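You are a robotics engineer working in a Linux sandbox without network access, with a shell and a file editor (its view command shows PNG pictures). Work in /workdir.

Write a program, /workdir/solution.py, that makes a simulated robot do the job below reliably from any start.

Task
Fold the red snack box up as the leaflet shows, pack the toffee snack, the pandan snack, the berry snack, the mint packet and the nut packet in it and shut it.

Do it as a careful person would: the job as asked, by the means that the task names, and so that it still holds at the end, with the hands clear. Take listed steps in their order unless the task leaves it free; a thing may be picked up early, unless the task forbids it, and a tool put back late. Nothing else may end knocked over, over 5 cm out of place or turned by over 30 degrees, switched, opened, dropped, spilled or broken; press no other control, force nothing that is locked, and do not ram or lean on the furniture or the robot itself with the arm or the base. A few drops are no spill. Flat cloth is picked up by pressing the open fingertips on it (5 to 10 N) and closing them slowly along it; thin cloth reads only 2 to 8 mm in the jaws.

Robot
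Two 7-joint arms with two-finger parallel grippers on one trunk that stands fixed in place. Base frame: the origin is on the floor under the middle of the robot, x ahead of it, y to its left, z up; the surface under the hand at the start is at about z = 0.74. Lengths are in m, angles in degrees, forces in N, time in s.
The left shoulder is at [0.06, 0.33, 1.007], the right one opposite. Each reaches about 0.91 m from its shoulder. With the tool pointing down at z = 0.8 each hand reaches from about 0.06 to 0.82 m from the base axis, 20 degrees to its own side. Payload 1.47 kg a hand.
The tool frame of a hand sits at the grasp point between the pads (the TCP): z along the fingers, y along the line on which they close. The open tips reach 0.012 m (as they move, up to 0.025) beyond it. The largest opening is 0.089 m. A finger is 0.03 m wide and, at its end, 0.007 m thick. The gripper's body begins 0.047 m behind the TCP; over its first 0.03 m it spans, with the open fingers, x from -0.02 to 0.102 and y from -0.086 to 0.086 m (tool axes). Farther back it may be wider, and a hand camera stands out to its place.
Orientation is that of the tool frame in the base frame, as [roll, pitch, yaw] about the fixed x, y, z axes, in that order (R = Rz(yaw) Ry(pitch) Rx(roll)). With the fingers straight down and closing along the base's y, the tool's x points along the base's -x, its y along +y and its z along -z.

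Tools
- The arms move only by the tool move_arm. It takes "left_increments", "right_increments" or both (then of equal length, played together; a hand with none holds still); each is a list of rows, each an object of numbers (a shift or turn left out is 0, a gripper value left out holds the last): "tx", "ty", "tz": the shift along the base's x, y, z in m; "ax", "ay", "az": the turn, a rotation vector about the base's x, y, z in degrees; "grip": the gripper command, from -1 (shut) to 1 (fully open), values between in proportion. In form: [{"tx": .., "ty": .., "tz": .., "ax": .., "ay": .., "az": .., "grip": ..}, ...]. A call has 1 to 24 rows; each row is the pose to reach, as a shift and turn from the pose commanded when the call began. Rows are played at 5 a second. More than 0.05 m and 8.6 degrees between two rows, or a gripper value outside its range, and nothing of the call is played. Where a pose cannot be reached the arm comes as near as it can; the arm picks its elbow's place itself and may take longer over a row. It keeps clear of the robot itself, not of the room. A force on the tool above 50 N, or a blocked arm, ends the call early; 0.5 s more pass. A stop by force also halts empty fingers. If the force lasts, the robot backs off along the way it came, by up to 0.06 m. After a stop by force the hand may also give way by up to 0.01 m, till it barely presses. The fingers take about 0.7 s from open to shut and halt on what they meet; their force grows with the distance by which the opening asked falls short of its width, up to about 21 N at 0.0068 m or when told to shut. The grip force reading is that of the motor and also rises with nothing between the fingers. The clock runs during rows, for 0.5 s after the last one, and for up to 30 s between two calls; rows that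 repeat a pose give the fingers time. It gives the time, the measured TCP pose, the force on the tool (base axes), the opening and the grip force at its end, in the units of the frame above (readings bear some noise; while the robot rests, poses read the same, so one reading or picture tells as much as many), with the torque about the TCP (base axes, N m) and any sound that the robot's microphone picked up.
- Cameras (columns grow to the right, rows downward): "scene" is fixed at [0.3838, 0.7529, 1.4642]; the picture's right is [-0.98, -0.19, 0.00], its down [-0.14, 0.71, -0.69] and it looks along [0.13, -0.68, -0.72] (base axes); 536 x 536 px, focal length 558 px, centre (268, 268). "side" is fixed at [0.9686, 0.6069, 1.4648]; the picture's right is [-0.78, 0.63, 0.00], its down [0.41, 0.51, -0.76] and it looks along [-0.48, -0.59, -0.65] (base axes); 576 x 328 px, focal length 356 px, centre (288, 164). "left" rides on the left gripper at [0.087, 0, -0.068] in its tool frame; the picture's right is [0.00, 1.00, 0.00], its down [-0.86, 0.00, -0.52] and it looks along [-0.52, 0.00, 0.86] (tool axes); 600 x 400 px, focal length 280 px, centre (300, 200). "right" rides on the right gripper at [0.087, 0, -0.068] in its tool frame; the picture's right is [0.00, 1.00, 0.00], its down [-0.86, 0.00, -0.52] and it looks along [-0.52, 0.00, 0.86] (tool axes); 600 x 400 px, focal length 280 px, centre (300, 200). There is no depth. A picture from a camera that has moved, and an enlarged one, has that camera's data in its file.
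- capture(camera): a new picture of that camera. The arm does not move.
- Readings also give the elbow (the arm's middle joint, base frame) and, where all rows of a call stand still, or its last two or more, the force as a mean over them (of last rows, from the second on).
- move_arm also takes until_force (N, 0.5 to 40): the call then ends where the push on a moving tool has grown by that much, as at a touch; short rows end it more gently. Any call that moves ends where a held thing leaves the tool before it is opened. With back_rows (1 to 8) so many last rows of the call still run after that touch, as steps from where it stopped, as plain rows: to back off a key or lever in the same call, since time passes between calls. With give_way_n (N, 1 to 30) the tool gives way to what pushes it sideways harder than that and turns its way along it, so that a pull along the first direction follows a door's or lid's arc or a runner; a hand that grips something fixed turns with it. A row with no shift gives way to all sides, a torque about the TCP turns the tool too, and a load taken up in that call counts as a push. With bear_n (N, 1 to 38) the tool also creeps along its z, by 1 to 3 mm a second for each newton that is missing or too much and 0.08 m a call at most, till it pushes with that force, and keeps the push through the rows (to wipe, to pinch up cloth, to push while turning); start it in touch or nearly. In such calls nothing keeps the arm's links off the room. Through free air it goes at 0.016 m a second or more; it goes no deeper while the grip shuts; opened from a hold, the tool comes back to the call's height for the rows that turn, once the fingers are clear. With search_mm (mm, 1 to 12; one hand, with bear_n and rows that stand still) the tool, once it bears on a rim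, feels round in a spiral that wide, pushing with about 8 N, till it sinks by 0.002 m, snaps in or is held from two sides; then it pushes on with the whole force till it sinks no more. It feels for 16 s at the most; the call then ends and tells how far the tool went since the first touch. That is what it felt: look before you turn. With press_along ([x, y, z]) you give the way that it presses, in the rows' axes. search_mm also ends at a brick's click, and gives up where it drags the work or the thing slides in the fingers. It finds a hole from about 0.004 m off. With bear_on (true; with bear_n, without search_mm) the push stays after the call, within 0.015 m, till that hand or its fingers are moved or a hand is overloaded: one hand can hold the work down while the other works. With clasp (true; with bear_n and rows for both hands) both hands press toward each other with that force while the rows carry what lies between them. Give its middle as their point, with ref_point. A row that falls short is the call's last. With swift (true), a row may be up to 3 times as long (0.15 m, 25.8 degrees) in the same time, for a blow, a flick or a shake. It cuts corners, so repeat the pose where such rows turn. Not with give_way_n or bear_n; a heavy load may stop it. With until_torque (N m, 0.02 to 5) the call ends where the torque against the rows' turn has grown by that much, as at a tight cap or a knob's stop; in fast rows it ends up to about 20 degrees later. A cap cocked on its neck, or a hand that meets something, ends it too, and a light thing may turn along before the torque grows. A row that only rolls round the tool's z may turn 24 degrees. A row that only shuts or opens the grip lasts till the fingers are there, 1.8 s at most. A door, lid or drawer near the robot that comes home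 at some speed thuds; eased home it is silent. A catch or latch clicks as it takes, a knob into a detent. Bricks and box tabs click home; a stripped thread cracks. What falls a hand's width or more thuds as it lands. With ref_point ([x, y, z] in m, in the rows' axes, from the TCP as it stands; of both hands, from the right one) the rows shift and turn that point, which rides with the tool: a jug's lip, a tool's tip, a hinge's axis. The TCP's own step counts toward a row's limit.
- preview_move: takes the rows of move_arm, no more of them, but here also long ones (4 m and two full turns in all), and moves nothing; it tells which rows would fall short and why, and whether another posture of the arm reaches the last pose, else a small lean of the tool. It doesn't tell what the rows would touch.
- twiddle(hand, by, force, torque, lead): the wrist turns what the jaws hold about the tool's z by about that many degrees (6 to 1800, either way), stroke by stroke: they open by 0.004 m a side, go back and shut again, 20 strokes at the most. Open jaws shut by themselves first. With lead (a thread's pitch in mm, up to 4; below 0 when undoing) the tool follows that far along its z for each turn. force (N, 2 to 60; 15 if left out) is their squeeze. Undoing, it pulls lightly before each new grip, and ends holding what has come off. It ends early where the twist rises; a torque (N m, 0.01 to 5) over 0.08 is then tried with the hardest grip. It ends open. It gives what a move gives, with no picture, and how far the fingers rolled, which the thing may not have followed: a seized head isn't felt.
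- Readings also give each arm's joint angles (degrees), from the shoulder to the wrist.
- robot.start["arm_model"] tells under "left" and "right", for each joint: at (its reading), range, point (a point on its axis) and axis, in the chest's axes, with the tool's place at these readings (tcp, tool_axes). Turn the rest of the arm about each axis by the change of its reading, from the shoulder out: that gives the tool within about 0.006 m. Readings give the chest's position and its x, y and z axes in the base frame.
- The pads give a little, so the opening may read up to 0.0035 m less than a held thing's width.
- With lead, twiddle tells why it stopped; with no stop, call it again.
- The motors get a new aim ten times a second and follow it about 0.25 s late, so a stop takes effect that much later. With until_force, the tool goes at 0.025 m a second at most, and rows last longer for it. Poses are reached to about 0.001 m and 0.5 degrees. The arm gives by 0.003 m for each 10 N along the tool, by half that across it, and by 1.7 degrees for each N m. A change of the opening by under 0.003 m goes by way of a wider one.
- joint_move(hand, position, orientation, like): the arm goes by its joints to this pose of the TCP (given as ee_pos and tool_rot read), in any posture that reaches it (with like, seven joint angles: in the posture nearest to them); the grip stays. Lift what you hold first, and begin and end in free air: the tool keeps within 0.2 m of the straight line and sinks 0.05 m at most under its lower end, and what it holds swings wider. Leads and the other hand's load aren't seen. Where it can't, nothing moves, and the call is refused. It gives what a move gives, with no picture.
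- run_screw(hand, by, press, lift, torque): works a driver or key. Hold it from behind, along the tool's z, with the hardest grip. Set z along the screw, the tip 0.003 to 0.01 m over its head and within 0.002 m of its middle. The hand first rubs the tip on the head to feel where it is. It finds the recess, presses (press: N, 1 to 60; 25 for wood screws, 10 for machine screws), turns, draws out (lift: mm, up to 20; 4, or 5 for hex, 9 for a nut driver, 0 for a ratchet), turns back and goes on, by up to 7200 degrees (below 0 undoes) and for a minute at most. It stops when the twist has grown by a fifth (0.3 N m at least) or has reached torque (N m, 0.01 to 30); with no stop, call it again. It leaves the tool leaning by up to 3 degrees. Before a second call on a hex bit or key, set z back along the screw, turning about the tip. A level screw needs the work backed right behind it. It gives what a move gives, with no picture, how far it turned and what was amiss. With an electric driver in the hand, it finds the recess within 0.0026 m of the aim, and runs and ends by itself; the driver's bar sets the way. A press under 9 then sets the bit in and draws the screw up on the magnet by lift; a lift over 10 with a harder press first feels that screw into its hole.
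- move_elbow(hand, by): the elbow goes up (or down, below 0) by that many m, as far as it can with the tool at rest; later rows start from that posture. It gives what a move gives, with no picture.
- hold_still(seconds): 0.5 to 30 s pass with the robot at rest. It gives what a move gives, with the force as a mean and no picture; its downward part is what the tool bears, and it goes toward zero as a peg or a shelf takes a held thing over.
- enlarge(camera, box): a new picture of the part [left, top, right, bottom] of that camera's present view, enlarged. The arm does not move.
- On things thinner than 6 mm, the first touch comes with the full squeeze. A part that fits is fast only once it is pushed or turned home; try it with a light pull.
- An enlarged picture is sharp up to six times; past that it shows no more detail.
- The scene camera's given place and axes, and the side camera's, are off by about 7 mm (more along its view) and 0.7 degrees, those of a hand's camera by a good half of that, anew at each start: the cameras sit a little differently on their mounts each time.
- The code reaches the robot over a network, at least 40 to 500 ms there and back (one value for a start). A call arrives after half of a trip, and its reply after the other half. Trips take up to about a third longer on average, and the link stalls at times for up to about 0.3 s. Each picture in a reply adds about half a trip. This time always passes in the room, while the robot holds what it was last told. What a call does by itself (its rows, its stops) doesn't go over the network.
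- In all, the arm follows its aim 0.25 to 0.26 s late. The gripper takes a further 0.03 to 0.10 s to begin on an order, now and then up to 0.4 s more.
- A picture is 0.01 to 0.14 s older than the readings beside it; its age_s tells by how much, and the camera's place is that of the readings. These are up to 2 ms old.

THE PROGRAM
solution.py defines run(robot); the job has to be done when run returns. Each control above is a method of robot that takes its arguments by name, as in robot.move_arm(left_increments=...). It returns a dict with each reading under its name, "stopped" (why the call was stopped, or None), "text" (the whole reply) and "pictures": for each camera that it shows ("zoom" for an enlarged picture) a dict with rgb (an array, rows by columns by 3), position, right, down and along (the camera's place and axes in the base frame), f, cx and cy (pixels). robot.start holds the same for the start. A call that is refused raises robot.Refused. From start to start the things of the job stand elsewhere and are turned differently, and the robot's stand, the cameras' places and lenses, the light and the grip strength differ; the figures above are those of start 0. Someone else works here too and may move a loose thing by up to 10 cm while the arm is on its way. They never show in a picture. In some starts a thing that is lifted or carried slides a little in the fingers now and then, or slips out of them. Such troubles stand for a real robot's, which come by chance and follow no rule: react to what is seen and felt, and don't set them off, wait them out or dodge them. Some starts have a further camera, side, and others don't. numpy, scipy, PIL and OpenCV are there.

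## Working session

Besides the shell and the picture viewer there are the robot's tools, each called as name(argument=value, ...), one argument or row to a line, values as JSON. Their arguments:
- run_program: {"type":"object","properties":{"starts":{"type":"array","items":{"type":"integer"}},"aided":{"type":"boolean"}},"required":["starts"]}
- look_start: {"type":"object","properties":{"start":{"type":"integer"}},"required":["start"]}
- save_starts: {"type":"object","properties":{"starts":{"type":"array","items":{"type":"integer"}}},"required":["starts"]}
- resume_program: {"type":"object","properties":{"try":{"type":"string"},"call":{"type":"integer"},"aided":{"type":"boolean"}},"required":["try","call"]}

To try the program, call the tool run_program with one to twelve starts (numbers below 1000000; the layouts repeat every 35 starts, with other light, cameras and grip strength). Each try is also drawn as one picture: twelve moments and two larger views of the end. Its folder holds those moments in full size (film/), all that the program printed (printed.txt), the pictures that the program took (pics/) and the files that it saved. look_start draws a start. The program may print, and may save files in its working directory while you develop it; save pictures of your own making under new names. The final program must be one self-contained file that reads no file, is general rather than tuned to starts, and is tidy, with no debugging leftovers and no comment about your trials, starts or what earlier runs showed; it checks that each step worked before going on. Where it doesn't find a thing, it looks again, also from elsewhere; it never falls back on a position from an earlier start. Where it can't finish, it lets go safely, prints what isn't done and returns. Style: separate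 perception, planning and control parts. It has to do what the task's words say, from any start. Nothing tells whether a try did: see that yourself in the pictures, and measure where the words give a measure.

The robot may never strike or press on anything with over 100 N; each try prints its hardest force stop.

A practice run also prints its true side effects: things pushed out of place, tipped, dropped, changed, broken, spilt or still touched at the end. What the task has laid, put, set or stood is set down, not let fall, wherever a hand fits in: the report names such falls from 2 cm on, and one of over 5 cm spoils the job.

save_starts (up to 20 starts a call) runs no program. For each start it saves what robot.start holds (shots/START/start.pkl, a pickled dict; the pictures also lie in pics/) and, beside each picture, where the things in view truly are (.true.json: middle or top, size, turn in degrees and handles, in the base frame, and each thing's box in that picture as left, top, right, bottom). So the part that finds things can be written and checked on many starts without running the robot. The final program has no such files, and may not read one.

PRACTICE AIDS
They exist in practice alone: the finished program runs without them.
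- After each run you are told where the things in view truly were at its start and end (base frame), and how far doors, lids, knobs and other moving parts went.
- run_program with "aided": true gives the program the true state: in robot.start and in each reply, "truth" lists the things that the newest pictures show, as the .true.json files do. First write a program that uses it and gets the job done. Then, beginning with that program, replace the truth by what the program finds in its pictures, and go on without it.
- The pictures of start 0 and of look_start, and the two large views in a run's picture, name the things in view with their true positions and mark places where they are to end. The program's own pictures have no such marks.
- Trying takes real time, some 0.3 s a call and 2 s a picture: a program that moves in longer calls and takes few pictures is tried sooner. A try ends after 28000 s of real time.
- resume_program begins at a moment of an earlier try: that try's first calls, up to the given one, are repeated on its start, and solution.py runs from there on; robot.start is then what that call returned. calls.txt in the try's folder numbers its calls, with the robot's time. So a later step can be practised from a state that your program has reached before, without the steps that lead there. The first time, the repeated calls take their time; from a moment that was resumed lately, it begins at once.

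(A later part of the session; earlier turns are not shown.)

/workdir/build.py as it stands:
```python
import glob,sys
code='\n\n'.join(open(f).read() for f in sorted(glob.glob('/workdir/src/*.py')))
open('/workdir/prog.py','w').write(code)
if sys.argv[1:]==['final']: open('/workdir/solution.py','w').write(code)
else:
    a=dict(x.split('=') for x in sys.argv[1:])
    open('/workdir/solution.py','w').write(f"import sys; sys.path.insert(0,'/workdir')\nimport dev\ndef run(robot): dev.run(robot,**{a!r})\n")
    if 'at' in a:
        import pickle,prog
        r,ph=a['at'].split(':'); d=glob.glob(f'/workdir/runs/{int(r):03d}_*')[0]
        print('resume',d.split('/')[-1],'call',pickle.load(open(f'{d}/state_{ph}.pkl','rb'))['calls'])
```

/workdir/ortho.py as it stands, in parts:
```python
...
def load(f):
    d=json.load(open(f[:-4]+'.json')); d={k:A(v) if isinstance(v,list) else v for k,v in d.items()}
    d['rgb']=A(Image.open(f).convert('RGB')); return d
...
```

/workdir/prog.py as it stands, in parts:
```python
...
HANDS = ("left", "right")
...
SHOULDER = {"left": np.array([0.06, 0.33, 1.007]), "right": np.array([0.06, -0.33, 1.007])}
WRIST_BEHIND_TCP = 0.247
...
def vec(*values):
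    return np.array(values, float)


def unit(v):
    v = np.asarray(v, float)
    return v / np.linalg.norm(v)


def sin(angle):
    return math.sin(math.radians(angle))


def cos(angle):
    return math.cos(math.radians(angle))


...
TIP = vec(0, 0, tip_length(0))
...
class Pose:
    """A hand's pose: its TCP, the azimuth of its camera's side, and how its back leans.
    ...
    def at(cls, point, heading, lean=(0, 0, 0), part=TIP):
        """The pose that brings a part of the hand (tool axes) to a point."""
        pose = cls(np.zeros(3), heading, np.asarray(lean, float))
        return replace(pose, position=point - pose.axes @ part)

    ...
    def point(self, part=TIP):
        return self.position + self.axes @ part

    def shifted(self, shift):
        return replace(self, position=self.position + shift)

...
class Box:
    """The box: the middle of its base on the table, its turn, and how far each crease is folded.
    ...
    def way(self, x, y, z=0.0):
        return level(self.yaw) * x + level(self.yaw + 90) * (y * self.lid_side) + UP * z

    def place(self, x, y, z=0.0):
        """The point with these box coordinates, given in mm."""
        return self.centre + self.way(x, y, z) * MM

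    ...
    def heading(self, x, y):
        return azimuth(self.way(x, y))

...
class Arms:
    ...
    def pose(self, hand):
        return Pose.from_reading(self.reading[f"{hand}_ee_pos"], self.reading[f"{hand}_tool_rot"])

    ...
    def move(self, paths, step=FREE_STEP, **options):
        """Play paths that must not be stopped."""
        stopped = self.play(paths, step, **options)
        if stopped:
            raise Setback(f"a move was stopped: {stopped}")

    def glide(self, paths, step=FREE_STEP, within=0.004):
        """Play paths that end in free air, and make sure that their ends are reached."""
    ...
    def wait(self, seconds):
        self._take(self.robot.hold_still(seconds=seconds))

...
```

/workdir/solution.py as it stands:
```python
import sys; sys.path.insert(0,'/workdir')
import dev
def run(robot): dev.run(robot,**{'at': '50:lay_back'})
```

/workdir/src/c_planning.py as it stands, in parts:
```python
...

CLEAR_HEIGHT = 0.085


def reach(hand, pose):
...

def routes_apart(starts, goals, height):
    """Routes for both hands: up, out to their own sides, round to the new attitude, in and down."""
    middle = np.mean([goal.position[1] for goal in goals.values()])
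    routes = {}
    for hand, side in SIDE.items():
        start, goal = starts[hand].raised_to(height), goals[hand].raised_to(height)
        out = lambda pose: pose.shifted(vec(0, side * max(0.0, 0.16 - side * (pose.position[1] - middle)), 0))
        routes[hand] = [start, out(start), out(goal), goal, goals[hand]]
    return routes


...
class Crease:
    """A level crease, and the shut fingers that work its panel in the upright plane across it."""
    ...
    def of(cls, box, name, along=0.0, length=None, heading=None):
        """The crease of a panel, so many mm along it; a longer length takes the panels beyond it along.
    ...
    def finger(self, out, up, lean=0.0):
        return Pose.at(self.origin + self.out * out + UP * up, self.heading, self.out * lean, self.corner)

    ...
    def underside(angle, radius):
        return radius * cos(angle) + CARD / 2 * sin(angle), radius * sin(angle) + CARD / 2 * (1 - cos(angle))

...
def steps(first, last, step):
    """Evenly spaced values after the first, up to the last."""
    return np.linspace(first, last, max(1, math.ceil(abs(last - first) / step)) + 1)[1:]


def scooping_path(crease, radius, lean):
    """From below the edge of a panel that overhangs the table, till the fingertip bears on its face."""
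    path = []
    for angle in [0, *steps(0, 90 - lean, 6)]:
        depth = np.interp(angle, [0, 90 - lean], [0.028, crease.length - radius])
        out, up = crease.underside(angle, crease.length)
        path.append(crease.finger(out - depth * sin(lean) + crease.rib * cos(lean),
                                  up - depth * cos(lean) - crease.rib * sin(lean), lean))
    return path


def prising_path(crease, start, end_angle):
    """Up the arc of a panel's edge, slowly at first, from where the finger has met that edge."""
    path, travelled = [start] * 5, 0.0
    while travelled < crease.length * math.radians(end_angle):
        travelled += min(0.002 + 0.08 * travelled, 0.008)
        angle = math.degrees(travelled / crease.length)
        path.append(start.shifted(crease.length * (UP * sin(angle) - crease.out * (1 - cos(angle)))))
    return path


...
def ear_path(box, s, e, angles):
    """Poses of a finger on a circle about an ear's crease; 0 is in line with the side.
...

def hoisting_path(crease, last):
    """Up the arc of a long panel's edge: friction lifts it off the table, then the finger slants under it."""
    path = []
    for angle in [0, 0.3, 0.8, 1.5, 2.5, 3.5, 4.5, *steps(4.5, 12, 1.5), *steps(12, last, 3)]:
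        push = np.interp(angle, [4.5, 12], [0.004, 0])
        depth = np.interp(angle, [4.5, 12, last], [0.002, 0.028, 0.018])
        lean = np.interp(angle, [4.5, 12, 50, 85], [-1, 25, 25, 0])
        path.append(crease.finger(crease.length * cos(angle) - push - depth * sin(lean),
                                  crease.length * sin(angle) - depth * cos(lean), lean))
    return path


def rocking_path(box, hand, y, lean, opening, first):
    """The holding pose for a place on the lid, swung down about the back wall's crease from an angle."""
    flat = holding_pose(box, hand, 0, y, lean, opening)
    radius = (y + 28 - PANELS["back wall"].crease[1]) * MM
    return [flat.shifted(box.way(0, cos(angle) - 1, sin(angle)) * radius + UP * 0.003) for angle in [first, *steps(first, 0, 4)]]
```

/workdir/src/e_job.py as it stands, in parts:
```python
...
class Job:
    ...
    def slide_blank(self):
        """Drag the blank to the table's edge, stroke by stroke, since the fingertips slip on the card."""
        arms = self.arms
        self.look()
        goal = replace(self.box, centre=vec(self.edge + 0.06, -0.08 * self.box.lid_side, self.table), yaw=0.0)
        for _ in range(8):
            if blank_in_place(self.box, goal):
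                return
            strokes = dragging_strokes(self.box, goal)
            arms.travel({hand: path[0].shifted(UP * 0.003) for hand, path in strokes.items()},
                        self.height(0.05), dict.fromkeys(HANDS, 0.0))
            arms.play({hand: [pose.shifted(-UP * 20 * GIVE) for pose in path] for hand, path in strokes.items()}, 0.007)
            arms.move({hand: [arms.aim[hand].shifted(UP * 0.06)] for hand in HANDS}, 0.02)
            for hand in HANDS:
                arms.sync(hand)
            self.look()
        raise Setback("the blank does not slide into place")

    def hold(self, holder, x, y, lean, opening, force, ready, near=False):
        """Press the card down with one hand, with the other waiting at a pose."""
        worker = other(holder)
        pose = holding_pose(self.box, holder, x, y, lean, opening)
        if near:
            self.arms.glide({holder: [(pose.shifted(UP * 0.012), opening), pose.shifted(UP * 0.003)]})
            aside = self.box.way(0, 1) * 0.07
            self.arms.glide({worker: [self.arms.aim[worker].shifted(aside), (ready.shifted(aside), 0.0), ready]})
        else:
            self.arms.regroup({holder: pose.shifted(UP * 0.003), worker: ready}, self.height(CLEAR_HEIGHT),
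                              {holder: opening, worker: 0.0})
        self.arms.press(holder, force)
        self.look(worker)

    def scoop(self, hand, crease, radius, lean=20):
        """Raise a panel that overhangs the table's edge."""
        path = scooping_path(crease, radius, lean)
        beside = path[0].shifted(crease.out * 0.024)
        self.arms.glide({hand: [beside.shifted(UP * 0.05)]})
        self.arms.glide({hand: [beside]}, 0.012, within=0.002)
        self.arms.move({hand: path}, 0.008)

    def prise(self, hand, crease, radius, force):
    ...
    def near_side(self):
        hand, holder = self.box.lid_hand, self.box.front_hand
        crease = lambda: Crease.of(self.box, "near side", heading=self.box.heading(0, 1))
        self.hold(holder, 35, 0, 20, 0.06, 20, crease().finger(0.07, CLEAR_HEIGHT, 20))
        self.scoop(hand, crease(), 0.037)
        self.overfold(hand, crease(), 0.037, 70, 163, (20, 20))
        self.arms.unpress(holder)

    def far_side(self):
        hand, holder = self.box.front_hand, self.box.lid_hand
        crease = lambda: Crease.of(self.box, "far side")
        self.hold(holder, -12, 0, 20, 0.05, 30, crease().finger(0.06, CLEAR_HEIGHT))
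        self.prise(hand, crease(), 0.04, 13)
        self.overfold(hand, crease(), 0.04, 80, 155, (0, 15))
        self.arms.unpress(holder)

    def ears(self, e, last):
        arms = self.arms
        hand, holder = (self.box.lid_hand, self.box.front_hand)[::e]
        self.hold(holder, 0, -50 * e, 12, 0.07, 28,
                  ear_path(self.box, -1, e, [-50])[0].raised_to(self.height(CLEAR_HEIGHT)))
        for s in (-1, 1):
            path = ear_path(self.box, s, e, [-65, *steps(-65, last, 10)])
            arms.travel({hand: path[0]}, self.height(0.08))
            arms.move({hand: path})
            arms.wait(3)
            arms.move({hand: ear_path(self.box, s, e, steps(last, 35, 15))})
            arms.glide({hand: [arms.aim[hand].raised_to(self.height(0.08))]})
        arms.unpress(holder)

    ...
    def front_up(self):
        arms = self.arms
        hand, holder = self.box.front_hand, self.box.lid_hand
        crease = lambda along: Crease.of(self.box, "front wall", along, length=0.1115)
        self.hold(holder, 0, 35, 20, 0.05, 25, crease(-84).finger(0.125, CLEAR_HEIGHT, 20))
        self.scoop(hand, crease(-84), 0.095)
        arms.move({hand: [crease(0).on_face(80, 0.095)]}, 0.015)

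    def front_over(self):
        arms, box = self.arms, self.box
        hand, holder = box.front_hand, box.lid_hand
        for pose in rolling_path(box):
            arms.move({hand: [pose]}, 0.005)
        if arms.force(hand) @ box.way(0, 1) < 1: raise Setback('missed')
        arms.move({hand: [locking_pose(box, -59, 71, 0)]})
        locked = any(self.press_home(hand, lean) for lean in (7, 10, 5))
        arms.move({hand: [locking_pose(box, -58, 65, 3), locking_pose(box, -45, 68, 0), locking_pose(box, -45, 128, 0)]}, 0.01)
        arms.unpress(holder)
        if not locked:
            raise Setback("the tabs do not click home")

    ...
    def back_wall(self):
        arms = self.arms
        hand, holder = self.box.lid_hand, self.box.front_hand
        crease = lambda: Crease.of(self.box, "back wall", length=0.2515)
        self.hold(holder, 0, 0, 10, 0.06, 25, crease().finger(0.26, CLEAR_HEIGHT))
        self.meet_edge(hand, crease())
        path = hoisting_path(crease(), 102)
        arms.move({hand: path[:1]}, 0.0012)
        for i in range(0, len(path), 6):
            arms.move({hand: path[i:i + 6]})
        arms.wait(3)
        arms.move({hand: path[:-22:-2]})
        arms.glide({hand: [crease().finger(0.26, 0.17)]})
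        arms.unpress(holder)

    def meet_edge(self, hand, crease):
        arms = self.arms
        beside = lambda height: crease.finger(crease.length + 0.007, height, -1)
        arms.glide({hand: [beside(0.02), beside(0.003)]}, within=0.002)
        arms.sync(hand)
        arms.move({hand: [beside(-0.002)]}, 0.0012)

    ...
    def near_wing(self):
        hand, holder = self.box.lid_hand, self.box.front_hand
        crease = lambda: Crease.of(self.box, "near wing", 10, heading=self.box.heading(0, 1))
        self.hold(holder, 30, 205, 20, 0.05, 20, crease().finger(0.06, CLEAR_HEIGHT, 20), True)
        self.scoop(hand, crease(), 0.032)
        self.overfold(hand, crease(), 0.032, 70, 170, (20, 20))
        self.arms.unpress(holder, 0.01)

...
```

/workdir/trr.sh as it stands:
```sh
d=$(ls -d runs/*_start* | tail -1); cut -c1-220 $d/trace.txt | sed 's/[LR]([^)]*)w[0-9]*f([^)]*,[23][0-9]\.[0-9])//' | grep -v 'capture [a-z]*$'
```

```bash
cd /workdir
python - <<'E'
p='src/c_planning.py'; s=open(p).read()
i=s.index("def scooping_path"); j=s.index("def prising_path")
s=s[:i]+'''def scooping_path(crease, radius, lean):
    """From below the edge of a panel that overhangs the table, till the fingertip bears on its face."""
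    path = []
    for angle in [0, *steps(0, 90 - lean, 5)]:
        depth = np.interp(angle, [0, 90 - lean], [0.026, crease.length - radius])
        push = np.interp(angle, [10, 35], [0.004, 0])
        out, up = crease.underside(angle, crease.length)
        path.append(crease.finger(out - push - depth * sin(lean) + crease.rib * cos(lean),
                                  up - depth * cos(lean) - crease.rib * sin(lean), lean))
    return path


'''+s[j:]
i=s.index("def hoisting_path"); j=s.index("def rocking_path")
s=s[:i]+'''def hoisting_path(crease, last):
    """Up the arc of a long panel's edge: friction lifts it off the table, then the finger slants under it."""
    heights = [0, 0.0013, 0.0035, 0.0065, 0.011, 0.015, 0.02, *steps(0.02, 0.05, 0.006)]
    angles = [math.degrees(math.asin(height / crease.length)) for height in heights]
    lifted, under = angles[6], angles[-1]
    path = []
    for angle in [*angles, *steps(under, last, math.degrees(0.012 / crease.length))]:
        push = np.interp(angle, [lifted, under], [0.0045, 0])
        depth = np.interp(angle, [lifted, under, last], [0.002, 0.026, 0.017])
        lean = np.interp(angle, [lifted, under, 50, 85], [-1, 25, 25, 0])
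        path.append(crease.finger(crease.length * cos(angle) - push - depth * sin(lean),
                                  crease.length * sin(angle) - depth * cos(lean), lean))
    return path


'''+s[j:]
s=s.replace('''def routes_apart(''','''def working_place(box, edge):
    """Where both hands reach all creases: square to the table's edge, the near panels overhanging it."""
    x = np.clip(0.47, edge + 0.05, edge + 0.10)
    y = np.interp(x, [0.52, 0.56], [0.10, 0.135])
    return replace(box, centre=vec(x, -y * box.lid_side, box.centre[2]), yaw=0.0)


def eased(hand, pose):
    """The pose, leant about the fingertips if its wrist would be too far from the shoulder."""
    offset = (pose.wrist - SHOULDER[hand]) * vec(1, 1, 0)
    excess = np.linalg.norm(offset) - LONGEST_REACH
    if excess <= 0:
        return pose
    lean = pose.lean - unit(offset) * math.degrees(excess / (WRIST_BEHIND_TCP + TIP[2]))
    return Pose.at(pose.point(), pose.heading, lean)


def routes_apart(''')
s=s.replace("CLEAR_HEIGHT = 0.085\n","CLEAR_HEIGHT = 0.085\nLONGEST_REACH = 0.70\n")
open(p,'w').write(s)
p='src/e_job.py'; s=open(p).read()
s=s.replace("replace(self.box, centre=vec(self.edge + 0.06, -0.08 * self.box.lid_side, self.table), yaw=0.0)","working_place(self.box, self.edge)")
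s=s.replace("def scoop(self, hand, crease, radius, lean=20):","def scoop(self, hand, crease, radius, lean=10):")
s=s.replace('''        self.arms.move({hand: path}, 0.008)
''','''        self.arms.move({hand: path}, 0.006)
''')
s=s.replace('''            aside = self.box.way(0, 1) * 0.07
            self.arms.glide({worker: [self.arms.aim[worker].shifted(aside), (ready.shifted(aside), 0.0), ready]})
''','''            self.arms.glide({worker: [(Pose.at(self.box.place(0, 320, 85), self.box.heading(0, 1)), 0.0), ready]})
''')
s=s.replace("crease().finger(0.07, CLEAR_HEIGHT, 20))","crease().finger(0.065, CLEAR_HEIGHT, 5))").replace("crease().finger(0.06, CLEAR_HEIGHT, 20), True)","crease().finger(0.055, CLEAR_HEIGHT, 5), True)")
s=s.replace("0.037, 70, 163, (20, 20))","0.037, 80, 163, (12, 20))").replace("0.032, 70, 170, (20, 20))","0.032, 80, 170, (12, 20))")
s=s.replace("self.hold(holder, -12, 0, 20, 0.05, 30,","self.hold(holder, -12, 0, 20, 0.05, 28,")
s=s.replace("path = ear_path(self.box, s, e, [-65, *steps(-65, last, 10)])","path = [eased(hand, pose) for pose in ear_path(self.box, s, e, [-65, *steps(-65, last, 10)])]")
s=s.replace("arms.move({hand: ear_path(self.box, s, e, steps(last, 35, 15))})","arms.move({hand: [eased(hand, pose) for pose in ear_path(self.box, s, e, steps(last, 35, 15))]})")
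i=s.index('        crease = lambda along: Crease.of(self.box, "front wall"'); j=s.index("    def front_over")
s=s[:i]+'''        crease = lambda: Crease.of(self.box, "front wall", length=0.1115)
        self.hold(holder, 0, 35, 20, 0.05, 25, crease().finger(0.12, CLEAR_HEIGHT))
        self.hoist(hand, crease(), 80)

    def hoist(self, hand, crease, last):
        self.meet_edge(hand, crease)
        path = hoisting_path(crease, last)
        self.arms.move({hand: path[:1]}, 0.0012)
        for i in range(0, len(path), 6):
            self.arms.move({hand: path[i:i + 6]})
        return path

'''+s[j:]
i=s.index('        self.meet_edge(hand, crease())\n        path = hoisting_path(crease(), 102)'); j=s.index("        arms.wait(3)\n        arms.move({hand: path[:-22:-2]})")
s=s[:i]+"        path = self.hoist(hand, crease(), 102)\n"+s[j:].replace("path[:-22:-2]","path[:-26:-2]")
open(p,'w').write(s)
E
python build.py at=50:lay_back
```

```text
resume 050_start3 call 157
```

resume_program(
  try="050_start3",
  call=157,
  aided=true,
)

```text
start 3: the program ran to its end; ended at 452 s after 64 calls; force stops 0; side effects: none; picture: runs/052_start3/film.png
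truly, at the start (base frame, m): red snack box middle [0.57, -0.011, 0.741], turned 8.0 degrees; toffee snack middle [0.435, -0.213, 0.749], turned -6.0 degrees; red snack box inside top [0.57, -0.009, 0.743], turned 8.0 degrees; pandan snack middle [0.514, -0.358, 0.749], turned -91.0 degrees; berry snack middle [0.667, -0.256, 0.749], turned 157.0 degrees; mint packet middle [0.499, 0.465, 0.749], turned 154.0 degrees; nut packet middle [0.58, 0.44, 0.75], turned 95.0 degrees; red snack box left front ear middle [0.469, -0.134, 0.741], turned to -0.0 degrees (shut 90.0, open 0.0); red snack box left lid wing middle [0.432, 0.186, 0.741], turned to 0.0 degrees (shut 90.0, open 0.0); red snack box left back ear middle [0.437, 0.079, 0.741], turned to 0.0 degrees (shut 90.0, open 0.0); red snack box left side middle [0.453, -0.028, 0.741], turned to 0.0 degrees (shut 90.0, open 0.0); red snack box wall top middle [0.59, -0.147, 0.741], turned to -0.0 degrees (shut 90.0, open 0.0); red snack box inner wall middle [0.595, -0.176, 0.741], turned to -0.0 degrees (shut 90.0, open 0.0); red snack box front wall middle [0.586, -0.118, 0.741], turned to -0.0 degrees (shut 90.0, open 0.0); red snack box lid middle [0.539, 0.198, 0.741], turned to 0.0 degrees (shut 90.0, open 0.0); red snack box back wall middle [0.554, 0.097, 0.741], turned to -0.0 degrees (shut 90.0, open 0.0)
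truly, at the end (base frame, m): red snack box middle [0.437, -0.084, 0.741], turned 0.0 degrees; toffee snack middle [0.658, -0.36, 0.749], turned -89.0 degrees; red snack box inside top [0.437, -0.083, 0.743], turned 0.0 degrees; pandan snack middle [0.501, -0.43, 0.749], turned -90.0 degrees; berry snack middle [0.667, -0.256, 0.749], turned 157.0 degrees; mint packet middle [0.499, 0.465, 0.749], turned 154.0 degrees; nut packet middle [0.58, 0.44, 0.75], turned 95.0 degrees; red snack box wall top middle [0.437, -0.163, 0.795], turned to 80.7 degrees (shut 90.0, open 0.0); red snack box inner wall middle [0.437, -0.159, 0.769], turned to 98.4 degrees (shut 90.0, open 0.0); red snack box front wall middle [0.437, -0.166, 0.768], turned to 89.5 degrees (shut 90.0, open 0.0); red snack box left side middle [0.345, -0.084, 0.768], turned to 88.7 degrees (shut 90.0, open 0.0); red snack box right side middle [0.529, -0.085, 0.768], turned to 88.7 degrees (shut 90.0, open 0.0); red snack box lid flap middle [0.438, 0.149, 0.876], turned to 101.1 degrees (shut 90.0, open 0.0); red snack box left back ear middle [0.374, -0.003, 0.769], turned to 84.0 degrees (shut 90.0, open 0.0); red snack box right back ear middle [0.5, -0.003, 0.769], turned to 84.0 degrees (shut 90.0, open 0.0); red snack box back wall middle [0.437, 0.019, 0.757], turned to 34.5 degrees (shut 90.0, open 0.0)
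truly, parts that move: red snack box left front ear turns from 90 (shut) to 0 (open) degrees: -0 at the start, -0 to -0 on the way, -0 at the end; red snack box left lid wing turns from 90 (shut) to 0 (open) degrees: 0 at the start, 0 to 0.4 on the way, 0.4 at the end; red snack box left back ear turns from 90 (shut) to 0 (open) degrees: 0 at the start, 0 to 84 on the way, 84 at the end; red snack box left side turns from 90 (shut) to 0 (open) degrees: 0 at the start, 0 to 88.8 on the way, 88.7 at the end; red snack box wall top turns from 90 (shut) to 0 (open) degrees: -0 at the start, -0 to 80.9 on the way, 80.7 at the end; red snack box inner wall turns from 90 (shut) to 0 (open) degrees: -0 at the start, -0 to 98.4 on the way, 98.4 at the end; red snack box front wall turns from 90 (shut) to 0 (open) degrees: -0 at the start, -0 to 89.5 on the way, 89.5 at the end; red snack box lid turns from 90 (shut) to 0 (open) degrees: 0 at the start, 0 to 1.6 on the way, 1.5 at the end
```

```bash
cd /workdir; sh trr.sh | cut -c1-200
```

```text
158 near_wing.hold.glide t325 R(31,220,10.7)w50 L=1
159 near_wing.hold.glide t328 L(-151,234,81.9)f(-0.3,-1.5,1.0)
160 hold.press.stay t330 
163 near_wing.scoop.glide t333 L(-161,234,21.1) 
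164 near_wing.scoop.glide t334 L(-159,236,-21.7)  | left hand out of reach, approached as far as the arm can: row 5 (row 5: joint 7 at its end (1 is at the shoulder); short by 0.008 m and
165 near_wing.scoop.glide t336 L(-159,235,-26.0) 
166 near_wing.scoop.glide t337 L(-159,235,-25.9)  | left hand out of reach, approached as far as the arm can: row 1 (row 1: joint 7 at its end (1 is at the shoulder); short by 0.004 m and
167 near_wing.scoop.glide t338 L(-160,236,-27.0) 
168 near_wing.scoop t339 L(-160,236,-26.9)  | left hand out of reach, approached as far as the arm can: row 1 (row 1: joint 7 at its end (1 is at the shoulder); short by 0.005 m and 1.0 d
169 near_wing.overfold t340 L(-159,236,-25.9)  | left hand out of reach, approached as far as the arm can: row 1 (row 1: joint 7 at its end (1 is at the shoulder); short by 0.008 m and 2.
170 near_wing.overfold.wait t345  fl=1
171 near_wing.overfold t348 L(-224,236,-0.2) 
172 near_wing.overfold.glide t349 L(-224,236,54.5) 
173 near_wing.overfold.glide t351 L(-131,234,81.8) 
174 near_wing.unpress t353 R(30,219,13.0)w49 STOP stopped in row 3 (right hand): the held thing left the tool; the commanded pose 
175 near_wing.unpress t354 R(32,221,32.6)w49
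176 far_wing.hold.glide t355 R(-15,233,10.6)w49
177 far_wing.hold.glide t360 L(152,226,80.6)
178 far_wing.hold.glide t361 L(154,225,86.3)
179 hold.press.stay t362 
182 prise.meet_edge.glide t365 L(152,224,5.3) 
183 prise.meet_edge.glide t366 L(153,225,2.2) 
184 far_wing.prise.meet_edge t368 L(155,226,0.4)f(-2.3,2.1,4.5) 
185 far_wing.prise t370 L(147,225,0.5)f(3.6,0.4,1.7) 
186 far_wing.prise t374 L(137,225,29.7)f(8.6,0.2,2.1)  rw=40
187 far_wing.prise t380 L(109,225,29.7)f(2.8,0.8,0.5)  rw=83
188 far_wing.prise t381 L(104,226,30.1)f(3.0,0.5,-1.5)  rw=89
189 far_wing.overfold t385 L(63,225,7.6)f(1.8,0.6,3.7)  rw=169
190 far_wing.overfold.wait t389 L(63,225,7.6)f(0.7,1.7,5.7) 
191 far_wing.overfold t392 L(132,224,31.7)  rw=99
192 far_wing.overfold.glide t393 L(131,223,84.0) 
193 far_wing.overfold.glide t394 L(137,226,83.9) 
194 far_wing.unpress t396 R(-16,229,8.1)w49f(-1.5,0.5,1.2) STOP stopped in row 3 (right hand): the held thing left the tool; the commanded pose 
195 far_wing.unpress t398 R(-12,238,31.9)w49
196 flap.hold.glide t399 R(-2,193,12.2)w49
197 flap.hold.glide t402 L(0,358,84.6)f(-1.7,-0.4,0.6)
198 hold.press.stay t404 
201 prise.meet_edge.glide t407 L(1,357,1.9) 
202 prise.meet_edge.glide t408 L(-0,354,3.0) 
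203 flap.prise.meet_edge t410 L(-1,353,0.2)f(-2.0,-1.5,5.5) 
204 flap.prise t412 L(-1,347,0.3)f(-1.0,4.4,3.4) 
205 flap.prise t416 L(-1,339,26.2)f(-1.0,13.4,5.6)  fl=36
206 flap.prise t422 L(-1,307,33.0)f(0.9,2.3,-0.3)  fl=84
207 flap.prise t423 L(-1,303,33.8)f(-0.2,2.6,-0.7)  fl=90
208 flap.overfold t427 L(0,262,7.6)f(-4.8,2.6,15.0)  fl=172
209 flap.overfold.wait t432 L(0,262,7.6)f(-4.1,3.7,14.3) 
210 flap.overfold t435 L(1,330,35.1)  fl=101
211 flap.overfold.glide t436 L(2,328,85.5) 
212 flap.overfold.glide t437 L(-0,338,86.2) 
213 flap.unpress t439 R(-5,188,8.3)w49f(0.6,-0.7,1.4) STOP stopped in row 3 (right hand): the held thing left the tool; the commanded pose 
214 flap.unpress t440 R(3,195,32.2)w49
215 stand_up.glide t442 L(-2,341,221.7)
216 stand_up.glide t444 R(1,109,125.6)
217 stand_up t449 R(-0,-31,110.1) box[0.437, -0.084, 0.742]0/0
218 stand_up.wait t450 B=34
```

```bash
cd /workdir; cat > t.py <<'E'
import pickle,numpy as np,lib,prog
from prog import *
s=pickle.load(open('shots/3/start.pkl','rb'))
arm={h:lib.Arm(s,h) for h in HANDS}
st=pickle.load(open('runs/052_start3/state_near_wing.pkl','rb')); print(st['reading']['left_joint angles'],st['reading']['right_joint angles'])
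for ph in 'lay_back'.split(): st=pickle.load(open(f'runs/050_start3/state_{ph}.pkl','rb')); print(ph,st['reading']['left_joint angles'],st['reading']['right_joint angles'])
for ph in 'far_wing flap stand_up'.split(): st=pickle.load(open(f'runs/052_start3/state_{ph}.pkl','rb')); print(ph,st['reading']['left_joint angles'],st['reading']['right_joint angles'])
for xc,yc in((.437,-.081),(.42,-.1)):
  b=Box(vec(xc,yc,.74),0,1)
  for hd in(90,0):
    for y in (235,30):
      p=Pose.at(b.place(-160,y,-26),hd,vec(-10,0,0)); q,e=arm['left'].ik(p.position,p.axes); print(xc,hd,y,np.round(q),round(e,4),np.round(p.wrist-SHOULDER['left'],3))
E
python t.py
```

```text
[-116.0, 30.6, 151.7, 166.5, -36.4, 37.3, 156.5] [54.2, 33.4, -9.3, 105.5, 37.5, 31.6, 106.5]
lay_back [-115.7, 24.9, 128.2, 137.5, -22.6, 60.5, 116.9] [55.9, 32.1, -7.5, 111.7, 40.4, 26.3, 105.1]
far_wing [-125.0, -28.0, 140.7, 107.3, 21.8, 52.4, 5.6] [58.7, 31.0, -8.7, 110.0, 37.0, 28.3, 110.7]
flap [-99.7, 14.8, 110.3, 143.5, -20.1, 43.6, 116.2] [54.5, 27.8, -8.1, 114.7, 38.4, 28.0, 105.1]
stand_up [-109.4, 30.1, 128.7, 130.6, -24.2, 71.1, 121.7] [58.9, 0.8, -28.9, 132.6, 0.6, 46.5, 119.5]
0.437 90 235 [ 30.  -0.   1. 169. -58.   6. 172.] 0.0339 [ 0.17  -0.176 -0.026]
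0.437 90 30 [ 69.  19.  -7. 139. -21.  19. 172.] 0.0018 [ 0.17  -0.381 -0.026]
0.437 0 235 [ 31.  -0.   0. 169. -59.   6.  89.] 0.0 [ 0.17  -0.176 -0.026]
0.437 0 30 [ 62.  19.  -0. 139. -27.  20.  87.] 0.0 [ 0.17  -0.381 -0.026]
0.42 90 235 [  38.   -0.   -1.  168.  -57.    7. -172.] 0.0245 [ 0.153 -0.195 -0.026]
0.42 90 30 [ 76.  20. -10. 137. -17.  20. 172.] 0.0022 [ 0.153 -0.4   -0.026]
0.42 0 235 [ 37.  -0.   0. 168. -56.   7.  93.] 0.0 [ 0.153 -0.195 -0.026]
0.42 0 30 [ 65.  20.  -0. 136. -26.  21.  89.] 0.0 [ 0.153 -0.4   -0.026]
```

```bash
cd /workdir && ls && wc -l src/*.py dev.py build.py exps.py
```

```text
__pycache__
build.py
dev.py
exps.py
lay.py
lib.py
ortho.py
pics
prog.py
runs
sheet.py
shots
solution.py
src
start0
t.py
tr.py
trq.sh
trr.sh
  232 src/a_common.py
  194 src/c_planning.py
  168 src/d_control.py
  237 src/e_job.py
   75 dev.py
   11 build.py
  134 exps.py
 1051 total
```

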